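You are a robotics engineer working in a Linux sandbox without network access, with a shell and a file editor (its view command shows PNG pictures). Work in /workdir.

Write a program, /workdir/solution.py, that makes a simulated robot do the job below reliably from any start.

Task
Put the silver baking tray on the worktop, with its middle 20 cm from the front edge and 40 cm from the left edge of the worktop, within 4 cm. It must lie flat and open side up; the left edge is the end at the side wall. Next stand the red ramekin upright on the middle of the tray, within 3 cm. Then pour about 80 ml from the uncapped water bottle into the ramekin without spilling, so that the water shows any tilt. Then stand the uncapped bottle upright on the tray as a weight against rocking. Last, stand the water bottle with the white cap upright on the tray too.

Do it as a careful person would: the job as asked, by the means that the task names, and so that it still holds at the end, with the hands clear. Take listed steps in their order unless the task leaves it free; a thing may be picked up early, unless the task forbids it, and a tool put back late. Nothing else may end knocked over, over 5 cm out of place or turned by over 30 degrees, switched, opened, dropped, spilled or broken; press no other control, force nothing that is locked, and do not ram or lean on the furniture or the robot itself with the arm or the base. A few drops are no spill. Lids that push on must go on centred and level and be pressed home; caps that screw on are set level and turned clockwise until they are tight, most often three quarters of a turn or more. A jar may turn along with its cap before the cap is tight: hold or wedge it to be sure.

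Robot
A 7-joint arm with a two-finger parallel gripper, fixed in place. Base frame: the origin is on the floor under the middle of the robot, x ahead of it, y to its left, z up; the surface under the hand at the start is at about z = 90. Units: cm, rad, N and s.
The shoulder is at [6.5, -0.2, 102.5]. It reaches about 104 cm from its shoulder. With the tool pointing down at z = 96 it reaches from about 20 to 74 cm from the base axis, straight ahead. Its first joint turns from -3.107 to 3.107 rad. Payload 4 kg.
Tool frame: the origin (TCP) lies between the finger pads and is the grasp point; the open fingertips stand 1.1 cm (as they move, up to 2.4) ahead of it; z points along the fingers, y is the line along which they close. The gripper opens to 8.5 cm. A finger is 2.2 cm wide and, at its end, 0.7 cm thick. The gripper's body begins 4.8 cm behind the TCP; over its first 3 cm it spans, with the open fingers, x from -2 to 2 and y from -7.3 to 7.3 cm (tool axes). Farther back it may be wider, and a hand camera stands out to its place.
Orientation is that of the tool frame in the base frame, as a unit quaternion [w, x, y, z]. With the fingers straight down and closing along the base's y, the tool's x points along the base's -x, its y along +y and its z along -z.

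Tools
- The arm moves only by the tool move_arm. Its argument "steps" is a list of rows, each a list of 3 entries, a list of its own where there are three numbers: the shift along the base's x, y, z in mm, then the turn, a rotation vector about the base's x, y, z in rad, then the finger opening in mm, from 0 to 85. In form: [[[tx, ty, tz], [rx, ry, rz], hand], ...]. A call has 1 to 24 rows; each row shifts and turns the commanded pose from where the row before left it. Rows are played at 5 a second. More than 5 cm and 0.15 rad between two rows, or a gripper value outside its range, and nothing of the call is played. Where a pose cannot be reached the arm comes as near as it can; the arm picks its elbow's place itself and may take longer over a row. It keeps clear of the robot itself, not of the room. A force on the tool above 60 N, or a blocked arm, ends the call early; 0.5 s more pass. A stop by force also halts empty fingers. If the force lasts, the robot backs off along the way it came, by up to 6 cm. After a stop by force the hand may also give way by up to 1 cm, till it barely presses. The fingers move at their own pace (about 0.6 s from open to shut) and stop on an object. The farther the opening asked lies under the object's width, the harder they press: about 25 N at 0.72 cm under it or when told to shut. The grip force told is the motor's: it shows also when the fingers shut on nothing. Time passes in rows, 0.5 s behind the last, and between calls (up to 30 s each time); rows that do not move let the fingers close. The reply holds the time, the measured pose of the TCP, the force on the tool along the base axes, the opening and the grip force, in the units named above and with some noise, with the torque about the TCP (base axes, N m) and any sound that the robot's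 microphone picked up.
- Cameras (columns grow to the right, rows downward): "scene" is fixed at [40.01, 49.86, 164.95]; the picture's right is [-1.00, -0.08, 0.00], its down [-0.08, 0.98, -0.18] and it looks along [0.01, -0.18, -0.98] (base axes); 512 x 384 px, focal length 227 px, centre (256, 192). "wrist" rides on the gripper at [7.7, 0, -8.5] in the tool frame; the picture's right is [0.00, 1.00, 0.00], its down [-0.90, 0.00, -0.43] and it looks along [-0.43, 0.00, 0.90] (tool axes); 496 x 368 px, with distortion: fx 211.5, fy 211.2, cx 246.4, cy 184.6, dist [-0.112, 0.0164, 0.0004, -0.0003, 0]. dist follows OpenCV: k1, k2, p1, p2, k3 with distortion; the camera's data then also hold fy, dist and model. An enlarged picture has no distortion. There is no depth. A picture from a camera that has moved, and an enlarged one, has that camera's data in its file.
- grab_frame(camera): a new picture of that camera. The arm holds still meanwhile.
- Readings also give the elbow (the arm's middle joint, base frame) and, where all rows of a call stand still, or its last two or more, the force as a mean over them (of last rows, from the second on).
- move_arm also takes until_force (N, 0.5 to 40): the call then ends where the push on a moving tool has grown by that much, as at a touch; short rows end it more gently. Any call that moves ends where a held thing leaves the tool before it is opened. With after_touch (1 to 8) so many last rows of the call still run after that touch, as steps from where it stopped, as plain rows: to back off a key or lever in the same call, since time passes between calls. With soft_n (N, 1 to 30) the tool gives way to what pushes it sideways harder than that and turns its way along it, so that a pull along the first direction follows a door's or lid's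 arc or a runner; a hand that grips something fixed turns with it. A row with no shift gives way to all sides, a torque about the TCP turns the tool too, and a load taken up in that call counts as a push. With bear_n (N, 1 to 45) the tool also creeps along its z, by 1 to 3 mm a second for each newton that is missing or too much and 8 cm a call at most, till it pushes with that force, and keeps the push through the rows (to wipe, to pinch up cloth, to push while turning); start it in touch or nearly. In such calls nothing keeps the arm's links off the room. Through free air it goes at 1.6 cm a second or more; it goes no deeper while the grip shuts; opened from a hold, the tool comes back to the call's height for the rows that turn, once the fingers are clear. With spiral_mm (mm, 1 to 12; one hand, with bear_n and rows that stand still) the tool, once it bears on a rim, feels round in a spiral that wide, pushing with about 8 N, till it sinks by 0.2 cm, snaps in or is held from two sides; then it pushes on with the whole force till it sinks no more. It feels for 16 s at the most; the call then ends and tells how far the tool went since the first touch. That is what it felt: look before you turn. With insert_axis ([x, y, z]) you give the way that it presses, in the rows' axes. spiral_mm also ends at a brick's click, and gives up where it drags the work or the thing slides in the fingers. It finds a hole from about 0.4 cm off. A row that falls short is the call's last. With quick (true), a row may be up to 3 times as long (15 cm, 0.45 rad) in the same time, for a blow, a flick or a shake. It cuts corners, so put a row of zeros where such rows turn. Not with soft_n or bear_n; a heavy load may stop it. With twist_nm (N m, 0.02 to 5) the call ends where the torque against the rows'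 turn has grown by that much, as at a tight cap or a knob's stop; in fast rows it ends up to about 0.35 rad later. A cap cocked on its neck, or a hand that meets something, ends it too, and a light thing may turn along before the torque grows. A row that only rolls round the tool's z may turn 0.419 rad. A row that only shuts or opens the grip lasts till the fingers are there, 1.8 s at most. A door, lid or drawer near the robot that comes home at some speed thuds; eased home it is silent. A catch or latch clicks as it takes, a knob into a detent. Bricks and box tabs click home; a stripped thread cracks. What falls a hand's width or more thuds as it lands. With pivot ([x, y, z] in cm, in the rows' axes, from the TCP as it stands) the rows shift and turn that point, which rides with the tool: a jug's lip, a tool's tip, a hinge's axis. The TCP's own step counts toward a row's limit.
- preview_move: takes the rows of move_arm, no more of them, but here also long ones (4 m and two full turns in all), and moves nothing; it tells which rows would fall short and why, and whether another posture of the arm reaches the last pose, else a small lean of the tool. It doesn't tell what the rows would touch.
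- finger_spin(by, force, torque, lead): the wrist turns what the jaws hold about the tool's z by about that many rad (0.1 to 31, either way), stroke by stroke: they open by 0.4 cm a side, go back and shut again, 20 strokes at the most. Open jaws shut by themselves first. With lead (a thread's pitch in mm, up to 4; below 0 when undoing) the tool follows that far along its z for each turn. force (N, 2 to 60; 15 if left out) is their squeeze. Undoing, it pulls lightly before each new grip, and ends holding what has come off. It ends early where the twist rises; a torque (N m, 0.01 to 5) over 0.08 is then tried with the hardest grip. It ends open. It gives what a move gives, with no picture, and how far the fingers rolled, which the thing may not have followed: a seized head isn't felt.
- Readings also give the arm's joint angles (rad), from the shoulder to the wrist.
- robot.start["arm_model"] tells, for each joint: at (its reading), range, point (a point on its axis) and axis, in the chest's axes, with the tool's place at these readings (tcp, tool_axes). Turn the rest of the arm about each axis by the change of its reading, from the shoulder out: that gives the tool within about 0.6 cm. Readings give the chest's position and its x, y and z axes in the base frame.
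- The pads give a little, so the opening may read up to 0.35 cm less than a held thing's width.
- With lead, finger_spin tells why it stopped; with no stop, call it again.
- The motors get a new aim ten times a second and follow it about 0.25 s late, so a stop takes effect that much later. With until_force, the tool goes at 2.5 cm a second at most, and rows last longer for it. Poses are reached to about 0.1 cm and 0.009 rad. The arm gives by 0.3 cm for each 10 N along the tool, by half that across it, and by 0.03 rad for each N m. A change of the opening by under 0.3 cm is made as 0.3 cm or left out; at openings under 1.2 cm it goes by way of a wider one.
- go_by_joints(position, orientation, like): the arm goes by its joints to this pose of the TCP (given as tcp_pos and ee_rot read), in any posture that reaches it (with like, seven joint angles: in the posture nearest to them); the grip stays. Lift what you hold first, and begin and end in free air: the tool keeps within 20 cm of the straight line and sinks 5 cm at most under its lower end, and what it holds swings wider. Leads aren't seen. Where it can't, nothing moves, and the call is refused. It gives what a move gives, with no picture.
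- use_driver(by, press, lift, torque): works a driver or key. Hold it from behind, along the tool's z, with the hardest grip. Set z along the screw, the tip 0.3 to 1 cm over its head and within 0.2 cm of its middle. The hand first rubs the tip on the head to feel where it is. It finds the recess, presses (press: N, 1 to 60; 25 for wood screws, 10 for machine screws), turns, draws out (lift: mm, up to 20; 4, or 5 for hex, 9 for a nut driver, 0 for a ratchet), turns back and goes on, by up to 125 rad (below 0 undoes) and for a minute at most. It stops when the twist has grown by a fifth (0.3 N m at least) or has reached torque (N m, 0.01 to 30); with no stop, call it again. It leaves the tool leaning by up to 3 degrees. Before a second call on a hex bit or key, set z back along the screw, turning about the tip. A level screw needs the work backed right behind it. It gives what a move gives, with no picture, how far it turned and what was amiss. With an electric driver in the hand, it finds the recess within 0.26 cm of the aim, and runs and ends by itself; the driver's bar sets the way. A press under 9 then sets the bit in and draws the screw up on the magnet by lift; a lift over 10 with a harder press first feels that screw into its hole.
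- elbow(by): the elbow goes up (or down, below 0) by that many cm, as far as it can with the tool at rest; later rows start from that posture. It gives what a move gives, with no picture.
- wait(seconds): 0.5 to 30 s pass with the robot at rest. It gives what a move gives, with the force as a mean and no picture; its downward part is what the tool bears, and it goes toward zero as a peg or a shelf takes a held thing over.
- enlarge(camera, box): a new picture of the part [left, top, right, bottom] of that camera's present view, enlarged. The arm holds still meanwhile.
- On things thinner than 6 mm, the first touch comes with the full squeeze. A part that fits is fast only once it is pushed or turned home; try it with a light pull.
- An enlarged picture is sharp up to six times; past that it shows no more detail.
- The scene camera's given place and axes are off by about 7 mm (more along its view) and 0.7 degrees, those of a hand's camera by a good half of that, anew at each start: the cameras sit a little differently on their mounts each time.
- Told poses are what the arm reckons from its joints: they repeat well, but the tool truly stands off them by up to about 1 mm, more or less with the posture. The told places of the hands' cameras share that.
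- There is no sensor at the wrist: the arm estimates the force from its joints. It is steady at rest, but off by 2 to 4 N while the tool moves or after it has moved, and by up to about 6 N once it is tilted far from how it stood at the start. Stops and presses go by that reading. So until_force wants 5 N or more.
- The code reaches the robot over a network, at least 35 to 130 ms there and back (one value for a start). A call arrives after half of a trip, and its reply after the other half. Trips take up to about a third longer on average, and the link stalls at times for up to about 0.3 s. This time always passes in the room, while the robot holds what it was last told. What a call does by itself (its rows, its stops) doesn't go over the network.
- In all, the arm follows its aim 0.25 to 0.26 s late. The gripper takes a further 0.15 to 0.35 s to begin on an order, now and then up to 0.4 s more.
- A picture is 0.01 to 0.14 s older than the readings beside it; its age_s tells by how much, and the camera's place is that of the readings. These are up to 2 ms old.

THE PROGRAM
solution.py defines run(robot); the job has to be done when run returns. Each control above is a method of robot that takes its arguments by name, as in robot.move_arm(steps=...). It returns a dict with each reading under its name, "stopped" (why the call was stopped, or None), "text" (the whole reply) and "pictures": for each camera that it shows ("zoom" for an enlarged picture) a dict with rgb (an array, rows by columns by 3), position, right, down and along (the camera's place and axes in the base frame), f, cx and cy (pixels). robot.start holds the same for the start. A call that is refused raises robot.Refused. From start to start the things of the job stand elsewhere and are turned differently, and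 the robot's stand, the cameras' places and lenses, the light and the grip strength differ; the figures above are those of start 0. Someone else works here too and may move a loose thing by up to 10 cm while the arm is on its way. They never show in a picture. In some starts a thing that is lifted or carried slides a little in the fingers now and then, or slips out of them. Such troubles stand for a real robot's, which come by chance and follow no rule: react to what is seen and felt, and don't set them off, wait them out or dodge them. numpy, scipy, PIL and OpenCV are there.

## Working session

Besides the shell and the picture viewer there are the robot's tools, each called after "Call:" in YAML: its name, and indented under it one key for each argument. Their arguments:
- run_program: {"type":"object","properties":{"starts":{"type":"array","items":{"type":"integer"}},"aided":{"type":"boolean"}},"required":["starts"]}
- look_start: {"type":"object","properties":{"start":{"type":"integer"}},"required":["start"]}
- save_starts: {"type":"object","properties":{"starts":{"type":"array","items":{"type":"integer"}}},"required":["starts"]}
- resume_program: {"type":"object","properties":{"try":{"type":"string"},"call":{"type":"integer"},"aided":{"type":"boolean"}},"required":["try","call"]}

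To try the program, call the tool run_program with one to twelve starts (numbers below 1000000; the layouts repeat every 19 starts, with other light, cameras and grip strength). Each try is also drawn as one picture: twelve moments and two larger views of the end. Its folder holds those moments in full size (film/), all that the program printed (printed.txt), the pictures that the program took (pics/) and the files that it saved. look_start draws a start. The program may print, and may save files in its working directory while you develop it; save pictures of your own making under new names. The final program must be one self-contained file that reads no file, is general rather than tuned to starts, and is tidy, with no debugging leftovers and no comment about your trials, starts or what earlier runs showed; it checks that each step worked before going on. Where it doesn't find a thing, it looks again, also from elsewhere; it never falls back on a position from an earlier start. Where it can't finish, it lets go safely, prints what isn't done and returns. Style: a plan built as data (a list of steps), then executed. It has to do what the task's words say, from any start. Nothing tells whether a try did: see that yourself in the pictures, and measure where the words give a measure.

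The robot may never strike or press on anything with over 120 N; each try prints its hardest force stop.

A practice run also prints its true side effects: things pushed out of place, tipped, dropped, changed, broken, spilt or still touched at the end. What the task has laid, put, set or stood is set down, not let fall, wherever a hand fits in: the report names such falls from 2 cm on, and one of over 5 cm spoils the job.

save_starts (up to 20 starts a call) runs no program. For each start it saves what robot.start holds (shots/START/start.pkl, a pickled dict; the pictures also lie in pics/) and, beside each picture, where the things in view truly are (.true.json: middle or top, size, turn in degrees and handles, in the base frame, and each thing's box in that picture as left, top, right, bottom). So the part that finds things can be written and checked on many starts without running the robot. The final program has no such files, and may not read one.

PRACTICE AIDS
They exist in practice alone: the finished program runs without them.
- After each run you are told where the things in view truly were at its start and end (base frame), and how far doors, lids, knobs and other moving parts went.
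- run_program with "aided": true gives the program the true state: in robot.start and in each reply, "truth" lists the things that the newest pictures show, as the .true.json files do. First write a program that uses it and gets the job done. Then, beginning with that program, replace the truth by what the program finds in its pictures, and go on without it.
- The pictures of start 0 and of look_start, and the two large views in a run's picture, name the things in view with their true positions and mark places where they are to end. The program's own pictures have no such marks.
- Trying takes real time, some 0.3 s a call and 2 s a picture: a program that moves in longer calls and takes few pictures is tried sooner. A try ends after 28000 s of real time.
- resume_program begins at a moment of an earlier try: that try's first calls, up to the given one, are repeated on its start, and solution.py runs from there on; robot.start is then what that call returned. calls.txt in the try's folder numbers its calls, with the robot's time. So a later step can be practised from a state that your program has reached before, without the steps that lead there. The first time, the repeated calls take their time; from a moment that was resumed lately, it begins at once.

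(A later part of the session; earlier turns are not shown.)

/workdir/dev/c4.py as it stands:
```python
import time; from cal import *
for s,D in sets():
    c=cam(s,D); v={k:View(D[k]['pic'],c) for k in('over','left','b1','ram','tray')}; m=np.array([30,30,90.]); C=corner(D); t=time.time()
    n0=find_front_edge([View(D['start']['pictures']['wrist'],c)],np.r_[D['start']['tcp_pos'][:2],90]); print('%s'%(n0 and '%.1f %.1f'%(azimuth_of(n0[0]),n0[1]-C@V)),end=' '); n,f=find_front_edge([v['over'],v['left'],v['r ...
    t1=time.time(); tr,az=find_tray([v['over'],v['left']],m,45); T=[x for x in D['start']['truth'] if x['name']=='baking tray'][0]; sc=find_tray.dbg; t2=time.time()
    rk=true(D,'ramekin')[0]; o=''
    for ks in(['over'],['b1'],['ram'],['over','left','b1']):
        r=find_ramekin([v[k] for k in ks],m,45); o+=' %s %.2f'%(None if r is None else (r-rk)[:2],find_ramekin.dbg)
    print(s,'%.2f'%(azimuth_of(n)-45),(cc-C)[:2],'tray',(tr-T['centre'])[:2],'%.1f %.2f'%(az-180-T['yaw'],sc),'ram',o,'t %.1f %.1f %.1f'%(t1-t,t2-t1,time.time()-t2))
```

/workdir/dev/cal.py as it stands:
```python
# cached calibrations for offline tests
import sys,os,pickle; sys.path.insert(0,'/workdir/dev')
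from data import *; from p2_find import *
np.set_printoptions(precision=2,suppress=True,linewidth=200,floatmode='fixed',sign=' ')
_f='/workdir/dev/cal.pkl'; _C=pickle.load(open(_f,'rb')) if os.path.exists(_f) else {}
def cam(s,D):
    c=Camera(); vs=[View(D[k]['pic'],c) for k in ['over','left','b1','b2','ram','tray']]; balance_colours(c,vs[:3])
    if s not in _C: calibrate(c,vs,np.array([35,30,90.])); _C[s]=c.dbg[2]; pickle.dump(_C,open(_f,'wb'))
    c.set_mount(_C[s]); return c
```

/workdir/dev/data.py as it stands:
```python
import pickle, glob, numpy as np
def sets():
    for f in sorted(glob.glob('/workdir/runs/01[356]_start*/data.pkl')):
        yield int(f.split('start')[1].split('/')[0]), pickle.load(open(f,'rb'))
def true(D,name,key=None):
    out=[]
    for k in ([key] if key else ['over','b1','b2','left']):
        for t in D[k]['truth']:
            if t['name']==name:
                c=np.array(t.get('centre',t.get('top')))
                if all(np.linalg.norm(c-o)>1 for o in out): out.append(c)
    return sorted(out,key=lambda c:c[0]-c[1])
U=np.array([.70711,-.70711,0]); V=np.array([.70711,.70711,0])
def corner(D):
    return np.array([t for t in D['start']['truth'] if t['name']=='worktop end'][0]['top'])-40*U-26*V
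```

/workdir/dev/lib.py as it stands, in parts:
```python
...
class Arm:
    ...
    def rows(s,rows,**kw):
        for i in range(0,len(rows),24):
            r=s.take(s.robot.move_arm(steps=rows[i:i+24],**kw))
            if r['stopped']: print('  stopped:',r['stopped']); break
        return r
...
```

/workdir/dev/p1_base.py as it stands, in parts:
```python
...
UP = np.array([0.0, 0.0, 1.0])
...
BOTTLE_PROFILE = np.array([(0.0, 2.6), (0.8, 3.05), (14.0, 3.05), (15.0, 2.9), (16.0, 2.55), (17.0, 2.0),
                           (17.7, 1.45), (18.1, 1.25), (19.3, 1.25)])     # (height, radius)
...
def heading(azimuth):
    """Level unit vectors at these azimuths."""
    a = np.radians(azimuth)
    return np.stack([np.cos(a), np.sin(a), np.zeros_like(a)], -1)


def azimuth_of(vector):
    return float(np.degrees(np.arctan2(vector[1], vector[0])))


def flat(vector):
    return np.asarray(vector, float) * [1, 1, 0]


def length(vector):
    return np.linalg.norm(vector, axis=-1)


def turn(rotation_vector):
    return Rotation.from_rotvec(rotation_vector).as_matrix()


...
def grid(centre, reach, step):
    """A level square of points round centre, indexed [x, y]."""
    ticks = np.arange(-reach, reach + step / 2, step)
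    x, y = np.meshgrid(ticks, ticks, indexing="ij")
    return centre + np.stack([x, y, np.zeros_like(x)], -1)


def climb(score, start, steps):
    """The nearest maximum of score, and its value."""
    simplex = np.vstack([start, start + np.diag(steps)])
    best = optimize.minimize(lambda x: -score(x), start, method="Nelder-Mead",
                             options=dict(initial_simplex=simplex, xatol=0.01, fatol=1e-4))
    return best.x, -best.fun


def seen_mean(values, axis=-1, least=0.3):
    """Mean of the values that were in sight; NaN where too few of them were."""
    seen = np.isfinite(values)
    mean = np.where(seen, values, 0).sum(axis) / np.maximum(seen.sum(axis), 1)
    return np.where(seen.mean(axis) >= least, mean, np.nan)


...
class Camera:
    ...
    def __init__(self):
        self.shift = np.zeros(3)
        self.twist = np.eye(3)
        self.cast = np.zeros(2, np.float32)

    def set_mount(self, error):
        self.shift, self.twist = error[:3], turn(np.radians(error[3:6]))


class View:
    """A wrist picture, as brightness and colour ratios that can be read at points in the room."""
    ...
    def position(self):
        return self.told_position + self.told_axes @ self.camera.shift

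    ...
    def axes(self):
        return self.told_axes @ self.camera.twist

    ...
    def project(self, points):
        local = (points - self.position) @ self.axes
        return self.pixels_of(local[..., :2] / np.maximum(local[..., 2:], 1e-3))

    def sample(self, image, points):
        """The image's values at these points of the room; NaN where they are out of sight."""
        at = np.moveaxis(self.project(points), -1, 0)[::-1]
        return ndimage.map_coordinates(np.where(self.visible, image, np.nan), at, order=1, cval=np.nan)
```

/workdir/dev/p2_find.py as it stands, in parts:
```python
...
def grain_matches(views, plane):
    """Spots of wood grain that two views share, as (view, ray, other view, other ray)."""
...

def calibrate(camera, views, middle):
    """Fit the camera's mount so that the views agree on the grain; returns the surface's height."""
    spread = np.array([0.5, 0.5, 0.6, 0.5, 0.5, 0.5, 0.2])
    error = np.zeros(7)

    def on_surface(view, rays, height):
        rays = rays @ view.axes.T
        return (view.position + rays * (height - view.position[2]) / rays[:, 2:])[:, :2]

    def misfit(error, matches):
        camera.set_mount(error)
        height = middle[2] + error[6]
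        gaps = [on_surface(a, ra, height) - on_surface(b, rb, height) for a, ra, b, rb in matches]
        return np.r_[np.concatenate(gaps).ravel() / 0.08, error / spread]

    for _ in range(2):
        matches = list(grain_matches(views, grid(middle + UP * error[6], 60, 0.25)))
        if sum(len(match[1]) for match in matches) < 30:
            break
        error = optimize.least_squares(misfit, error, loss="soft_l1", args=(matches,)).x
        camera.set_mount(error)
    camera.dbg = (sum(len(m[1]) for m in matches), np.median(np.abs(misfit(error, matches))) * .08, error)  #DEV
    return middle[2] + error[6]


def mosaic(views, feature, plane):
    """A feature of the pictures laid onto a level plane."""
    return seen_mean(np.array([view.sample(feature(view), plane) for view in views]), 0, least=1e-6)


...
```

View /workdir/dev/t.png

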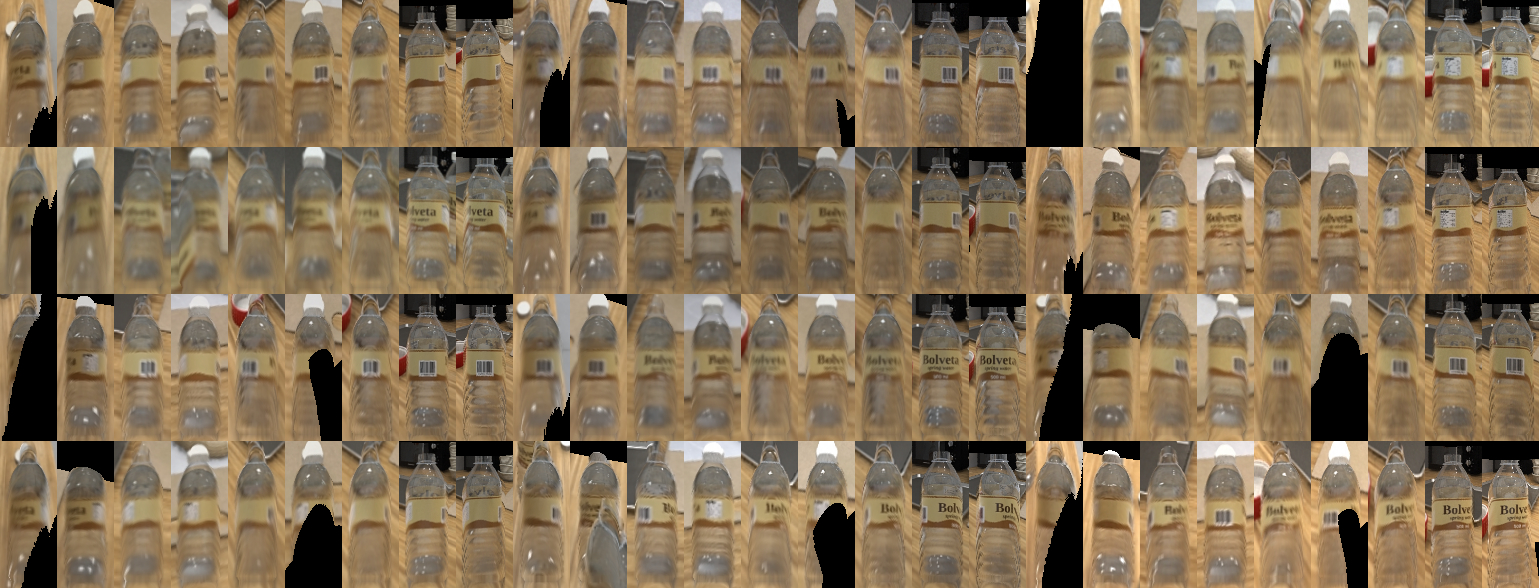

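```bash
cd /workdir/dev; cat > c6.py <<'E'
from cal import *
S=dict(sets()); rows=[]
for s in(41,43,55):
    D=S[s]; c=cam(s,D); t=[]
    for k in('over','b1','b2','pre'):
        v=View(D[k]['pic'],c); L=cv2.GaussianBlur(v.yellow-1.75*v.red,(0,0),.7)*v.visible
        t.append(np.clip(100+500*L,0,255).astype(np.uint8)[:300])
    rows.append(np.hstack(t))
cv2.imwrite('t.png',np.vstack(rows))
# vertical profiles
prof={k:[] for k in('b1','pre','near')}
hs=np.arange(6.5,14.1,.25)
for s,D in S.items():
    c=cam(s,D); b=true(D,'water bottle')[0]*[1,1,0]+[0,0,90]
    for k in prof:
        v=View(D[k]['pic'],c); az=azimuth_of(v.position-b); P=b+hs[:,None,None]*UP+3.05*heading(az+np.arange(-50,51,5.))
        prof[k].append([seen_mean(v.sample(im,P)) for im in(v.yellow-1.75*v.red,v.red,v.yellow,v.light)])
for i,h in enumerate(hs): print('%5.2f'%h,*[np.nanmean(prof[k],0)[:,i] for k in prof])
E
python3 c6.py
```

```text
 6.50 [-0.02  0.15  0.25  4.81] [-0.01  0.15  0.25  4.80] [-0.02  0.16  0.27  4.78]
 6.75 [-0.02  0.16  0.25  4.79] [-0.01  0.16  0.26  4.78] [-0.02  0.17  0.28  4.77]
 7.00 [-0.02  0.16  0.25  4.79] [-0.01  0.16  0.26  4.77] [-0.02  0.17  0.27  4.77]
 7.25 [-0.03  0.16  0.25  4.80] [-0.02  0.15  0.25  4.78] [-0.02  0.16  0.26  4.79]
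 7.50 [-0.04  0.16  0.24  4.81] [-0.02  0.15  0.23  4.80] [-0.03  0.15  0.24  4.80]
 7.75 [-0.06  0.19  0.27  4.76] [-0.04  0.17  0.25  4.74] [-0.04  0.17  0.26  4.74]
 8.00 [-0.08  0.23  0.32  4.64] [-0.07  0.23  0.33  4.57] [-0.07  0.23  0.34  4.58]
 8.25 [-0.08  0.26  0.38  4.53] [-0.11  0.31  0.45  4.36] [-0.09  0.30  0.43  4.39]
 8.50 [-0.07  0.27  0.40  4.51] [-0.11  0.33  0.46  4.33] [-0.09  0.31  0.44  4.37]
 8.75 [-0.04  0.24  0.39  4.59] [-0.07  0.29  0.43  4.43] [-0.06  0.28  0.43  4.43]
 9.00 [ 0.01  0.19  0.33  4.74] [-0.00  0.21  0.37  4.58] [ 0.00  0.21  0.37  4.58]
 9.25 [ 0.05  0.14  0.29  4.85] [ 0.06  0.14  0.32  4.71] [ 0.06  0.14  0.32  4.71]
 9.50 [ 0.08  0.11  0.26  4.90] [ 0.10  0.10  0.28  4.76] [ 0.10  0.11  0.29  4.76]
 9.75 [ 0.10  0.09  0.25  4.92] [ 0.11  0.09  0.27  4.77] [ 0.11  0.09  0.27  4.77]
10.00 [ 0.10  0.08  0.24  4.93] [ 0.11  0.08  0.26  4.79] [ 0.11  0.09  0.26  4.80]
10.25 [ 0.10  0.08  0.24  4.92] [ 0.11  0.08  0.25  4.79] [ 0.11  0.09  0.26  4.79]
10.50 [ 0.11  0.08  0.25  4.89] [ 0.11  0.09  0.26  4.76] [ 0.10  0.09  0.27  4.75]
10.75 [ 0.11  0.09  0.26  4.88] [ 0.10  0.09  0.27  4.74] [ 0.10  0.10  0.26  4.75]
11.00 [ 0.11  0.09  0.27  4.90] [ 0.11  0.10  0.28  4.77] [ 0.11  0.10  0.28  4.76]
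11.25 [ 0.12  0.09  0.28  4.92] [ 0.13  0.10  0.31  4.76] [ 0.13  0.10  0.30  4.77]
11.50 [ 0.13  0.09  0.28  4.94] [ 0.14  0.10  0.31  4.82] [ 0.14  0.10  0.31  4.82]
11.75 [ 0.14  0.09  0.29  4.96] [ 0.16  0.10  0.33  4.83] [ 0.16  0.09  0.33  4.83]
12.00 [ 0.13  0.10  0.30  4.95] [ 0.16  0.10  0.33  4.83] [ 0.16  0.10  0.33  4.83]
12.25 [ 0.12  0.11  0.31  4.90] [ 0.14  0.12  0.35  4.78] [ 0.14  0.12  0.35  4.77]
12.50 [ 0.09  0.13  0.32  4.81] [ 0.09  0.16  0.38  4.65] [ 0.10  0.16  0.37  4.67]
12.75 [ 0.06  0.13  0.29  4.75] [ 0.06  0.14  0.31  4.64] [ 0.06  0.15  0.33  4.63]
13.00 [ 0.03  0.12  0.24  4.71] [ 0.03  0.11  0.22  4.60] [ 0.02  0.11  0.22  4.62]
13.25 [ 0.02  0.10  0.19  4.69] [ 0.02  0.09  0.17  4.65] [ 0.01  0.09  0.16  4.65]
13.50 [ 0.01  0.09  0.16  4.71] [ 0.02  0.08  0.17  4.65] [ 0.00  0.08  0.15  4.64]
13.75 [ 0.00  0.08  0.14  4.71] [ 0.03  0.08  0.17  4.66] [ 0.01  0.08  0.15  4.65]
14.00 [ 0.00  0.07  0.13  4.71] [ 0.03  0.08  0.16  4.68] [ 0.02  0.08  0.15  4.68]
```

View /workdir/dev/t.png

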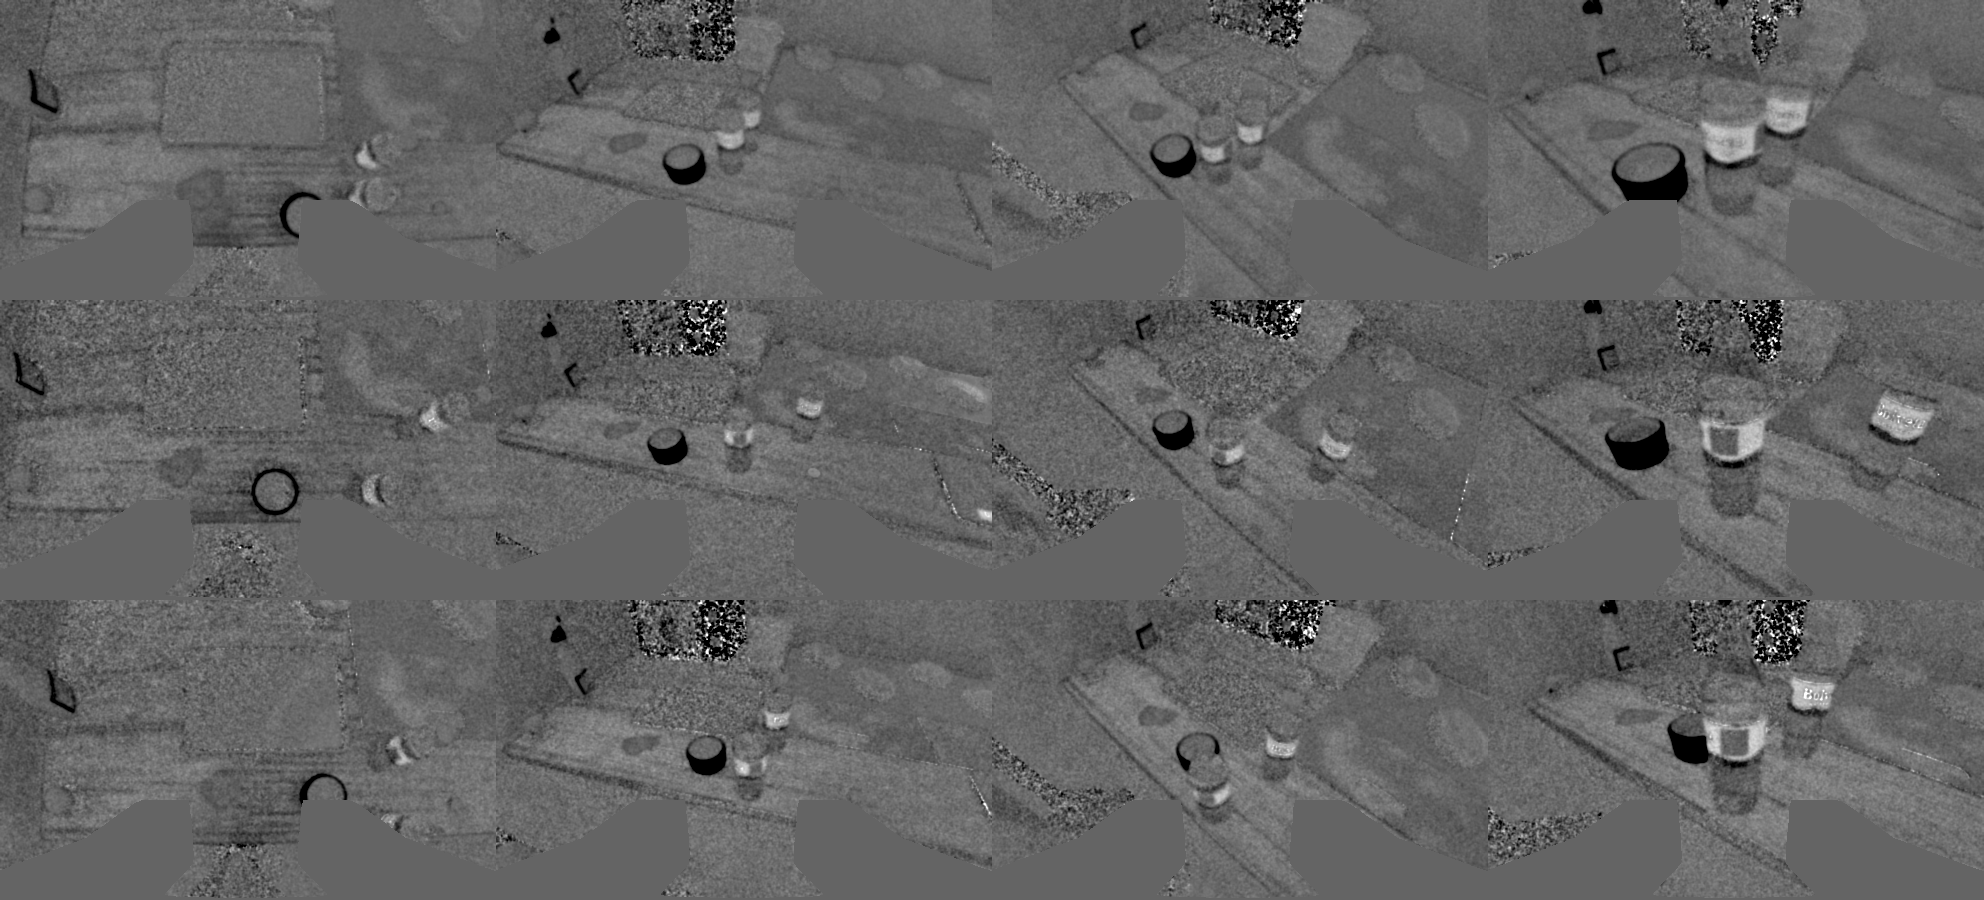

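```bash
cd /workdir/dev; cat >> p2_find.py <<'E'


def label_hue(view):
    """Above 0 on a bottle's cream label, below 0 on its brown band; 0 on wood and on grey."""
    hue = np.clip(view.yellow - 1.75 * view.red, -0.15, 0.2)
    plain = (view.light < 3.9) | (view.red - view.yellow > 0.15)
    return np.where(plain, 0, hue)


def bottle_face(view, feet, heights, sides):
    """Points on the side of upright bottles that faces the camera, indexed [bottle, height, side]."""
    toward = flat(view.position - feet)[..., None, None, :]
    toward /= length(toward)[..., None]
    radius = np.interp(heights, *BOTTLE_PROFILE.T)[:, None]
    bulge = np.sqrt(np.maximum(radius ** 2 - sides ** 2, 0))
    return (feet[..., None, None, :] + heights[:, None, None] * UP
            + sides[:, None] * np.cross(UP, toward) + bulge[..., None] * toward)


def label_match(view, hue, feet, step):
    """How well the view shows a bottle's label above each of these feet."""
    heights, sides = np.arange(7.0, 14.2, step), np.arange(-4.0, 4.01, step)
    profile = np.interp(heights, [7.7, 8.2, 8.7, 9.4, 12.3, 13.0], [-0.2, -0.8, -0.7, 1, 1, 0])
    pattern = profile[:, None] * np.interp(np.abs(sides), [2.8, 3.3], [1, 0])
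    pattern = (pattern - pattern.mean()) / pattern.std()
    seen = view.sample(hue, bottle_face(view, feet, heights, sides))
    seen = seen.reshape(*seen.shape[:-2], -1)
    seen = seen - seen_mean(seen)[..., None]
    return seen_mean(seen * pattern.ravel(), least=0.75) / np.sqrt(seen_mean(seen ** 2) + 0.03 ** 2)


def find_bottles(views, near, reach):
    """The feet of upright bottles that stand at the height of near, the surest first."""
    hues = [cv2.GaussianBlur(label_hue(view), (0, 0), 0.6) for view in views]

    def match(feet, step):
        scores = np.array([label_match(view, hue, feet, step) for view, hue in zip(views, hues)])
        return np.nansum(scores, 0) / np.maximum(np.isfinite(scores).sum(0), min(2, len(views)))

    plane = grid(near, reach, 0.7)
    hints = [view.sample(cv2.blur(hue, (5, 5)), plane + UP * 11) > 0.07 for view, hue in zip(views, hues)]
    guesses = plane[ndimage.maximum_filter(np.any(hints, 0), 9)]
    scores = match(guesses, 0.5) if len(guesses) else np.zeros(1)
    feet = []
    find_bottles.dbg = []  #DEV
    while scores.max() > 0.2 and len(feet) < 4:
        spot, score = climb(lambda p: match(np.r_[p, near[2]], 0.2), guesses[scores.argmax(), :2], [0.4, 0.4])
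        scores[length(guesses - guesses[scores.argmax()]) < 5.5] = 0
        find_bottles.dbg.append(score)  #DEV
        if score > 0.2 and all(length(spot - foot[:2]) > 5.5 for foot in feet):
            feet.append(np.r_[spot, near[2]])
    return feet


def cap_brightness(views, foot):
    """How much brighter than its shoulder a bottle's top is, in the view where it is least so."""
    lifts = []
    for view in views:
        top = bottle_face(view, foot, np.arange(18.5, 19.6, 0.25), np.arange(-1.0, 1.1, 0.25))
        shoulder = bottle_face(view, foot, np.arange(13.5, 16.6, 0.5), np.arange(-2.0, 2.1, 0.5))
        top, shoulder = (seen_mean(view.sample(view.light, p).ravel(), least=0.7) for p in (top, shoulder))
        lifts.append(top - shoulder)
    cap_brightness.dbg = np.array(lifts)  #DEV
    return min((lift for lift in lifts if np.isfinite(lift)), default=np.nan)
E
cat > c7.py <<'E'
import time; from cal import *
for s,D in sets():
    c=cam(s,D); v={k:View(D[k]['pic'],c) for k in('over','b1','b2','high','pre','near')}; B=[b*[1,1,0]+[0,0,90] for b in true(D,'water bottle')]
    t=time.time(); vs=[v['over'],v['b1'],v['b2']]; F=find_bottles(vs,np.array([40,20,90.]),45); o='%d %.1fs'%(s,time.time()-t)+str(np.array(find_bottles.dbg))
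    for b in B:
        f=min(F,key=lambda f:length(f-b)); cap_brightness(vs,f); o+=' %s cap%s'%((f-b)[:2],cap_brightness.dbg)
    for k in('high','pre','near'):
        F=find_bottles([v[k]],B[0]+[1.3,-2,0],12); f=min(F,key=lambda f:length(f-B[0])); d=heading(80.)
        o+=' |%s %s'%(np.array([(f-B[0])@d,(f-B[0])@np.cross(UP,d)]),np.array(find_bottles.dbg[:3]))
    print(o.replace('[ ','[').replace('  ',' ').replace('0.','.'))
E
time python3 c7.py
```

```text
38 .2s[.64 .69] [-.11 .10] cap[.21 .22 .01] [-.31 .25] cap[.39 .45 .52] |[.07 .18] [.74] |[.11 .10] [.75 .72] |[.19 .10] [.74 .74]
39 .2s[.67 .67] [-.27 -.01] cap[.08 -.08 -.08] [.06 -.01] cap[.35 .48 .57] |[.01 .10] [.65] |[-.03 -.08] [.71 .69] |[-.02 -.08] [.59 .64]
40 .2s[.70 .63] [.08 .18] cap[ nan .04 .04] [.21 .14] cap[.37 .41 .52] |[.13 -.04] [.58] |[.40 -.12] [.80 .68] |[.23 -.11] [.77 .66]
41 .2s[.70 .62] [.06 .28] cap[.02 -.14 -.10] [.18 .20] cap[.51 .44 .42] |[.07 .04] [.78 .69] |[.57 .18] [.76 .76] |[.36 .09] [.69 .70]
42 .2s[.74 .64] [.18 .19] cap[.03 .02 -.17] [.25 .09] cap[.41 .40 .44] |[.04 .14] [.72] |[.29 -.07] [.80 .77] |[.23 -.08] [.77 .73]
43 .2s[.77 .59] [-.23 -.16] cap[.12 -.03 -.10] [-.57 -.34] cap[.45 .47 .56] |[-.13 .06] [.59 .29 .36] |[-.55 .07] [.62] |[-.27 .18] [.59]
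44 .2s[.68 .62] [.06 .01] cap[ nan -.05 -.08] [-.16 -.06] cap[.32 .47 .54] |[.03 -.05] [.68] |[-.09 -.10] [.70 .75] |[.04 -.10] [.69]
45 .1s[.75 .73] [.09 .01] cap[.17 .16 .08] [.12 -.02] cap[.40 .41 .43] |[-.03 -.03] [.78] |[.16 -.03] [.84 .83] |[.05 -.07] [.77 .80]
46 .3s[.62 .59 .21 .26] [.22 .29] cap[.20 .14 -.02] [.56 -.05] cap[ nan .38  nan] |[.07 -.03] [.57] |[.53 -.16] [.64] |[.20 -.14] [.60 .34]
47 .2s[.68 .61] [-.13 .04] cap[.19 .18 .04] [-.27 .11] cap[ nan .48 .51] |[-.03 .08] [.72] |[-.03 .04] [.71] |[.02 .29] [.72]
48 .2s[.73 .58] [.24 -.07] cap[.03 -.06 -.06] [.18 -.14] cap[ nan .46 .54] |[-.07 -.10] [.72 .26] |[.09 -.22] [.76 .65] |[-.02 -.19] [.70 .33]
49 .2s[.76 .65] [-.07 -.29] cap[.14 -.10 .02] [-.35 -.31] cap[.39 .50 .53] |[-.18 .14] [.77] |[-.34 .08] [.77 .71] |[-.22 .01] [.72 .60 .29]
50 .2s[.62 .61 .37] [.15 -.07] cap[.11 -.10 .06] [-.08 -.08] cap[.41 .47 .53] |[-.06 -.03] [.55] |[.04 -.10] [.69 .64] |[.01 -.15] [.62 .61 .30]
51 .2s[.62 .59] [-.06 -.21] cap[.00 .08 -.12] [-.12 -.37] cap[.37 .52 .52] |[-.06 -.12] [.60 .21] |[-.22 -.05] [.66 .54] |[-.13 -.09] [.62 .45]
52 .2s[.78 .62] [-.41 -.16] cap[.03 -.11 -.10] [-.34 -.35] cap[.47 .47 .49] |[-.08 .24] [.61 .34] |[-.25 .16] [.69 .86] |[-.21 .01] [.66 .85]
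53 .2s[.70 .60] [.12 .18] cap[.13 .07 .06] [-.05 .12] cap[.28 .43 .46] |[.12 -.13] [.74] |[.27 -.21] [.73 .68] |[.25 -.16] [.72 .71]
54 .2s[.67 .57] [-.30 -.24] cap[.19 .18 .05] [-.10 -.27] cap[ nan .50 .61] |[-.21 .36] [.69 .22] |[-.22 .22] [.72 .63] |[-.26 .24] [.69 .29]
55 .3s[.71 .59] [-.07 -.04] cap[ nan -.05 .11] [-.22 .01] cap[.49 .44 .50] |[-.04 .12] [.82 .59] |[-.01 .06] [.81 .67 .20] |[.03 .06] [.79 .62]
56 .2s[.65 .66 .20] [.04 -.34] cap[.02 .09 -.14] [-.12 -.31] cap[.34 .42 .49] |[-.26 -.03] [.74] |[-.10 -.03] [.81 .70 .24] |[-.13 -.08] [.74]
real	0m7.884s
user	0m7.741s
sys	0m0.328s
```

```bash
cd /workdir/dev; python3 - <<'E'
s=open('p2_find.py').read()
a=s.index('def calibrate'); b=s.index('def mosaic')
s=s[:a]+'''def calibrate(camera, views, middle):
    """Fit the camera's mount so that the views agree on where the worktop's grain lies."""
    def on_surface(view, rays):
        rays = rays @ view.axes.T
        return (view.position + rays * (middle[2] - view.position[2]) / rays[:, 2:])[:, :2]

    def misfit(error, matches):
        camera.set_mount(error)
        gaps = [on_surface(one, rays) - on_surface(other, other_rays) for one, rays, other, other_rays in matches]
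        return np.r_[np.concatenate(gaps).ravel() / 0.08, error / 0.5]

    for _ in range(2):
        matches = list(grain_matches(views, grid(middle, 60, 0.25)))
        if sum(len(match[1]) for match in matches) < 30:
            return
        camera.set_mount(optimize.least_squares(misfit, camera.error, loss="soft_l1", args=(matches,)).x)
    camera.dbg = (sum(len(m[1]) for m in matches), np.median(np.abs(misfit(camera.error, matches))) * .08, camera.error)  #DEV


'''+s[b:]
s=s.replace("while scores.max() > 0.2 and","while scores.max() > 0.3 and").replace("if score > 0.2 and all(","if score > 0.45 and all(")
open('p2_find.py','w').write(s)
s=open('p1_base.py').read()
s=s.replace('''        self.shift = np.zeros(3)
        self.twist = np.eye(3)
        self.cast = np.zeros(2, np.float32)

    def set_mount(self, error):
        self.shift, self.twist = error[:3], turn(np.radians(error[3:6]))
''','''        self.set_mount(np.zeros(6))
        self.cast = np.zeros(2, np.float32)

    def set_mount(self, error):
        self.error = np.array(error)
        self.shift, self.twist = self.error[:3], turn(np.radians(error[3:]))
''')
open('p1_base.py','w').write(s)
E
rm cal.pkl; python3 c7.py | sed 's/cap\[[^]]*\]//g'
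```

```text
38 .2s[.70 .63] [-.03 .08]  [-.19 .25]  |[.03 .18] [.74] |[.17 .12] [.77 .73] |[.21 .13] [.76 .75]
39 .2s[.67 .66] [-.27 -.02]  [.07 -.02]  |[.01 .09] [.65] |[-.00 -.10] [.71 .69] |[-.00 -.10] [.59 .64]
40 .1s[.70 .63] [.11 .17]  [.17 .18]  |[.17 -.04] [.58] |[.37 -.11] [.80 .69] |[.24 -.12] [.77 .66]
41 .1s[.70 .62] [.06 .27]  [.14 .19]  |[.10 .03] [.78 .69] |[.56 .17] [.76 .76] |[.38 .08] [.69 .69]
42 .1s[.74 .64] [.12 .19]  [.20 .08]  |[.07 .14] [.72] |[.28 -.07] [.80 .77] |[.22 -.11] [.77 .72]
43 .1s[.78 .64] [-.11 -.20]  [-.20 -.43]  |[-.27 .09] [.59] |[-.40 .07] [.64] |[-.39 .19] [.61]
44 .1s[.69 .62] [.06 .05]  [.02 -.22]  |[-.03 -.04] [.68] |[-.03 -.08] [.71] |[-.03 -.08] [.70]
45 .1s[.75 .73] [.06 .02]  [.05 -.02]  |[-.01 -.04] [.78] |[.14 -.03] [.84] |[.04 -.06] [.77]
46 .2s[.62 .61] [.20 .28]  [.22 .18]  |[.16 -.09] [.57] |[.39 -.18] [.65] |[.25 -.16] [.62]
47 .2s[.69 .62] [-.12 .02]  [-.15 .03]  |[-.07 .09] [.72] |[-.01 .01] [.72] |[-.00 .30] [.72]
48 .1s[.72 .58] [.21 -.06]  [.12 -.11]  |[-.07 -.10] [.72] |[.06 -.21] [.76 .65] |[.01 -.19] [.70 .34]
49 .2s[.77 .66] [-.05 -.24]  [-.11 -.28]  |[-.25 .16] [.77] |[-.27 .11] [.78 .71] |[-.20 .06] [.75 .61]
50 .2s[.62 .62] [.15 -.06]  [-.09 -.08]  |[-.04 -.04] [.55] |[.04 -.12] [.69 .64] |[.02 -.14] [.62 .61]
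51 .1s[.62 .59] [.00 -.14]  [-.00 -.41]  |[-.11 -.12] [.60] |[-.19 -.05] [.66 .54] |[-.17 -.07] [.62 .46]
52 .2s[.79 .62] [-.39 -.20]  [-.28 -.34]  |[-.10 .24] [.61] |[-.24 .17] [.70 .86] |[-.23 .01] [.67 .85]
53 .2s[.71 .61] [-.10 .15]  [-.10 .13]  |[.14 -.14] [.74] |[.23 -.22] [.72 .68] |[.22 -.18] [.72 .71]
54 .1s[.67 .57] [-.31 -.23]  [-.09 -.25]  |[-.20 .36] [.69] |[-.20 .23] [.72 .63] |[-.24 .24] [.69]
55 .3s[.71 .59] [-.07 -.03]  [-.20 .01]  |[-.05 .11] [.82 .59] |[-.01 .06] [.81 .67] |[.01 .07] [.79 .62]
56 .2s[.65 .66] [.03 -.34]  [-.13 -.28]  |[-.25 -.02] [.74] |[-.09 -.02] [.81 .70] |[-.12 -.06] [.74]
```

```bash
cd /workdir/dev; sed -i "s/balance_colours(c,vs\[:3\])$/balance_colours(c,vs[:3]); vs.append(View(D['start']['pictures']['wrist'],c))/" cal.py; rm cal.pkl; python3 c7.py | sed 's/cap\[[^]]*\]//g' | sed 's/\] \[[^]]*\]\( |\|$\)/] |/g'; sed -i "s/\['over','left','b1','b2','ram','tray'\]/['over','left','b1','b2']/" cal.py;  rm cal.pkl; python3 c7.py | sed 's/cap\[[^]]*\]//g' | sed 's/\] \[[^]]*\]\( |\|$\)/] |/g'
```

```text
38 .2s[.70 .63] [.04 .00]  [-.13 .13]  |[-.03 .12] |[.16 .04] |[.21 .07] |
39 .3s[.67 .66] [-.28 -.01]  [.05 -.02]  |[.01 .09] |[-.05 -.07] |[-.03 -.09] |
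40 .1s[.71 .63] [.10 .09]  [.12 .10]  |[.11 -.06] |[.25 -.15] |[.16 -.16] |
41 .1s[.70 .62] [.06 .18]  [.07 .12]  |[.04 .04] |[.41 .19] |[.27 .08] |
42 .1s[.74 .64] [.03 .14]  [.10 .03]  |[.02 .16] |[.12 -.03] |[.14 -.09] |
43 .2s[.78 .65] [-.02 -.12]  [-.08 -.31]  |[-.19 .05] |[-.21 .03] |[-.21 .12] |
44 .1s[.69 .62] [.03 .05]  [-.01 -.19]  |[-.03 -.00] |[-.03 -.05] |[-.03 -.04] |
45 .1s[.75 .73] [.04 -.04]  [.02 -.11]  |[-.07 -.03] |[.04 -.03] |[-.03 -.06] |
46 .2s[.62 .61] [.19 .24]  [.13 .19]  |[.13 -.09] |[.30 -.18] |[.17 -.17] |
47 .1s[.70 .62] [-.07 .00]  [-.09 .01]  |[-.07 .06] |[.04 -.02] |[.05 -.22] |
48 .1s[.72 .58] [.20 -.04]  [.11 -.07]  |[-.04 -.11] |[.07 -.21] |[.03 -.21] |
49 .3s[.77 .66] [-.03 -.21]  [-.12 -.26]  |[-.21 .15] |[-.22 .09] |[-.16 .04] |
50 .2s[.62 .62] [.14 .01]  [-.08 -.02]  |[-.02 -.01] |[.11 -.07] |[.06 -.12] |
51 .1s[.62 .59] [.03 -.09]  [.02 -.36]  |[-.08 -.14] |[-.15 -.07] |[-.13 -.09] |
52 .2s[.79 .62] [-.42 -.11]  [-.24 -.30]  |[-.10 .24] |[-.19 .16] |[-.20 .00] |
53 .1s[.70 .61] [.11 .15]  [-.10 .13]  |[.14 -.16] |[.22 -.22] |[.22 -.20] |
54 .1s[.67 .57] [-.24 -.17]  [.01 -.23]  |[-.15 .30] |[-.05 .19] |[-.10 .20] |
55 .3s[.71 .59] [.01 -.03]  [-.11 -.03]  |[-.04 .03] |[.06 -.04] |[.07 -.01] |
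56 .2s[.65 .66] [.05 -.33]  [-.09 -.30]  |[-.25 -.03] |[-.07 -.02] |[-.11 -.07] |
38 .2s[.70 .63] [.04 .00]  [-.10 .14]  |[-.04 .14] |[.19 .08] |[.18 .10] |
39 .2s[.67 .66] [-.28 -.01]  [.05 -.02]  |[.00 .09] |[-.05 -.09] |[-.03 -.09] |
40 .1s[.71 .63] [.10 .11]  [.15 .11]  |[.12 -.06] |[.28 -.16] |[.19 -.17] |
41 .1s[.70 .62] [.07 .18]  [.09 .12]  |[.05 .03] |[.44 .15] |[.30 .06] |
42 .1s[.74 .64] [.06 .15]  [.14 .04]  |[.03 .17] |[.18 -.05] |[.18 -.07] |
43 .2s[.78 .65] [-.07 -.15]  [-.14 -.36]  |[-.21 .05] |[-.29 .02] |[-.28 .13] |
44 .2s[.69 .62] [.03 .04]  [-.02 -.19]  |[-.03 -.01] |[-.05 -.06] |[-.03 -.05] |
45 .1s[.75 .73] [.03 -.05]  [.02 -.11]  |[-.07 -.03] |[.04 -.03] |[-.03 -.06] |
46 .2s[.62 .61] [.20 .25]  [.16 .17]  |[.14 -.09] |[.32 -.19] |[.20 -.18] |
47 .1s[.70 .62] [-.07 -.00]  [-.08 .01]  |[-.07 .05] |[.07 -.01] |[.07 -.23] |
48 .2s[.72 .58] [.20 -.04]  [.11 -.07]  |[-.04 -.10] |[.07 -.21] |[.03 -.20] |
49 .2s[.77 .66] [-.04 -.21]  [-.10 -.25]  |[-.22 .15] |[-.23 .11] |[-.17 .05] |
50 .2s[.62 .62] [.16 .01]  [-.08 -.01]  |[-.01 -.02] |[.10 -.08] |[.06 -.12] |
51 .1s[.62 .59] [.03 -.10]  [.03 -.36]  |[-.08 -.13] |[-.13 -.06] |[-.14 -.08] |
52 .2s[.79 .62] [-.36 -.20]  [-.25 -.31]  |[-.09 .22] |[-.20 .14] |[-.20 -.01] |
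53 .1s[.70 .61] [.10 .14]  [-.10 .12]  |[.13 -.16] |[.21 -.21] |[.21 -.19] |
54 .2s[.67 .57] [-.24 -.17]  [.00 -.23]  |[-.16 .31] |[-.05 .19] |[-.11 .21] |
55 .3s[.71 .59] [.01 -.03]  [-.10 -.03]  |[-.04 .03] |[.08 -.05] |[.09 -.02] |
56 .2s[.65 .66] [.05 -.33]  [-.10 -.29]  |[-.26 -.03] |[-.08 -.02] |[-.11 -.06] |
```

```bash
cd /workdir/dev
cat > c8.py <<'E'
from cal import *
rows=[]
for s,D in list(sets())[2:14]:
    if s in(45,51): continue
    c=cam(s,D); d=D['held']; v=View(d['pic'],c,False)
    t=min([t for t in d['truth'] if t['name']=='water bottle'],key=lambda t:length(np.array(t['centre'])-d['p'])); b=np.array(t['centre'])-9.62*UP
    az=azimuth_of(v.position-b); h=np.arange(19.5,7,-.05)[:,None]; r=np.interp(h,*BOTTLE_PROFILE.T); ph=np.r_[np.arange(-70,70,1.5),np.arange(110,250,1.5)]
    P=b+h[...,None]*UP+r[...,None]*heading(az+ph)
    rgb=np.nan_to_num(np.dstack([v.sample(d['pic']['rgb'][...,i].astype('f'),P) for i in(2,1,0)])).astype(np.uint8)
    w=np.nan_to_num(v.sample(v.red,P)); w=np.repeat(np.clip(60+w*900,0,255).astype(np.uint8)[...,None],3,2)
    im=np.hstack([rgb,w])
    for hh in range(8,20): im[int((19.5-hh)/.05),:6]=(0,0,255)
    rows.append(im)
cv2.imwrite('t.png',np.vstack([np.hstack(rows[i:i+5]) for i in range(0,10,5)]))
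E
python3 c8.py
```

```text
(no output)
```

View /workdir/dev/t.png

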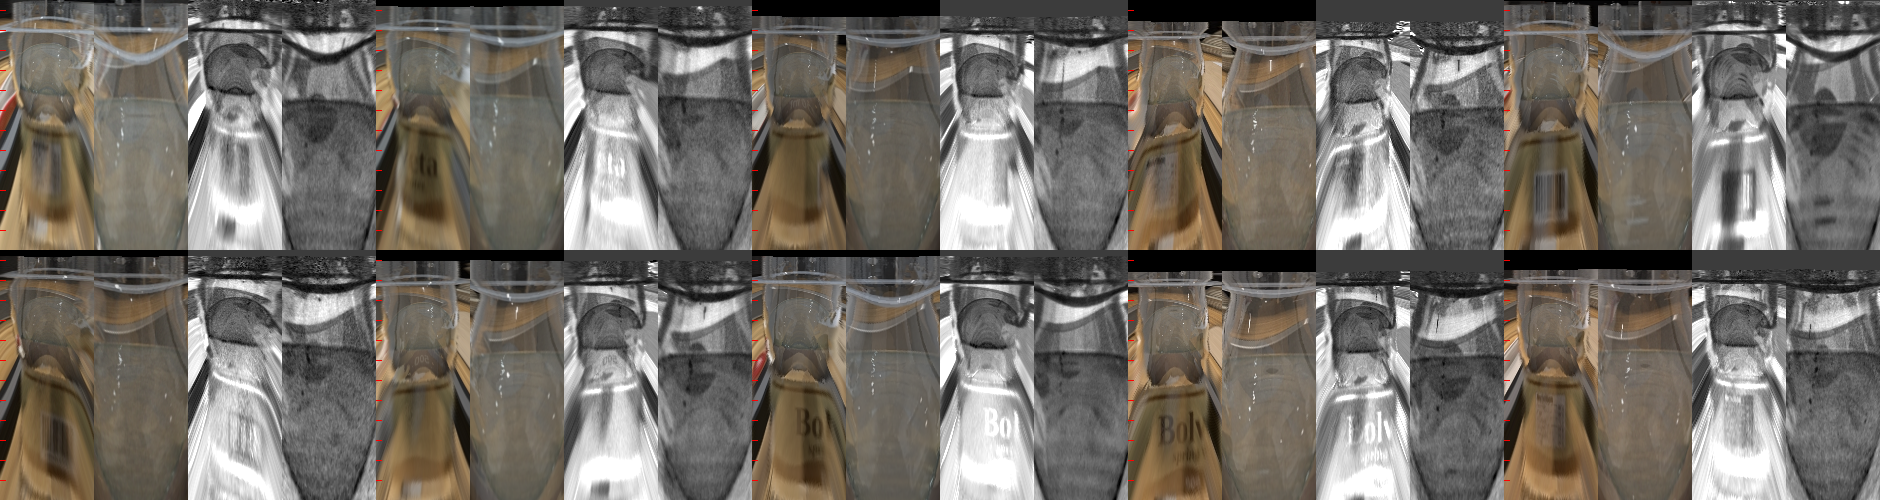

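```bash
cd /workdir/dev; cat > c9.py <<'E'
from cal import *
S=dict(sets()); rows=[]
for s,k in((44,'at'),(55,'at'),(44,'near'),(55,'near')):
    D=S[s]; c=cam(s,D); d=D[k]; v=View(d['pic'],c,False)
    t=min([t for t in d['truth'] if t['name']=='water bottle'],key=lambda t:length(np.array(t['centre'])-d['p'])); b=np.array(t['centre'])*[1,1,0]+90*UP
    K=3; im=cv2.resize(np.clip(d['pic']['rgb'][:,:,::-1]*1.3,0,255).astype(np.uint8),None,fx=K,fy=K,interpolation=cv2.INTER_CUBIC)
    for h,r in((19.3,1.25),(17.95,1.5),(14.4,2.97),(12.8,3.05),(8,3.05)):
        for p in (v.project(b+h*UP+r*heading(np.arange(0,360,10.)))+.5)*K: cv2.circle(im,(int(p[0]),int(p[1])),1,(0,255,0),-1)
    rows.append(im[:1000,480:1000] if k=='at' else im[:1000,560:940])
cv2.imwrite('t.png',np.hstack(rows))
E
python3 c9.py
```

```text
(no output)
```

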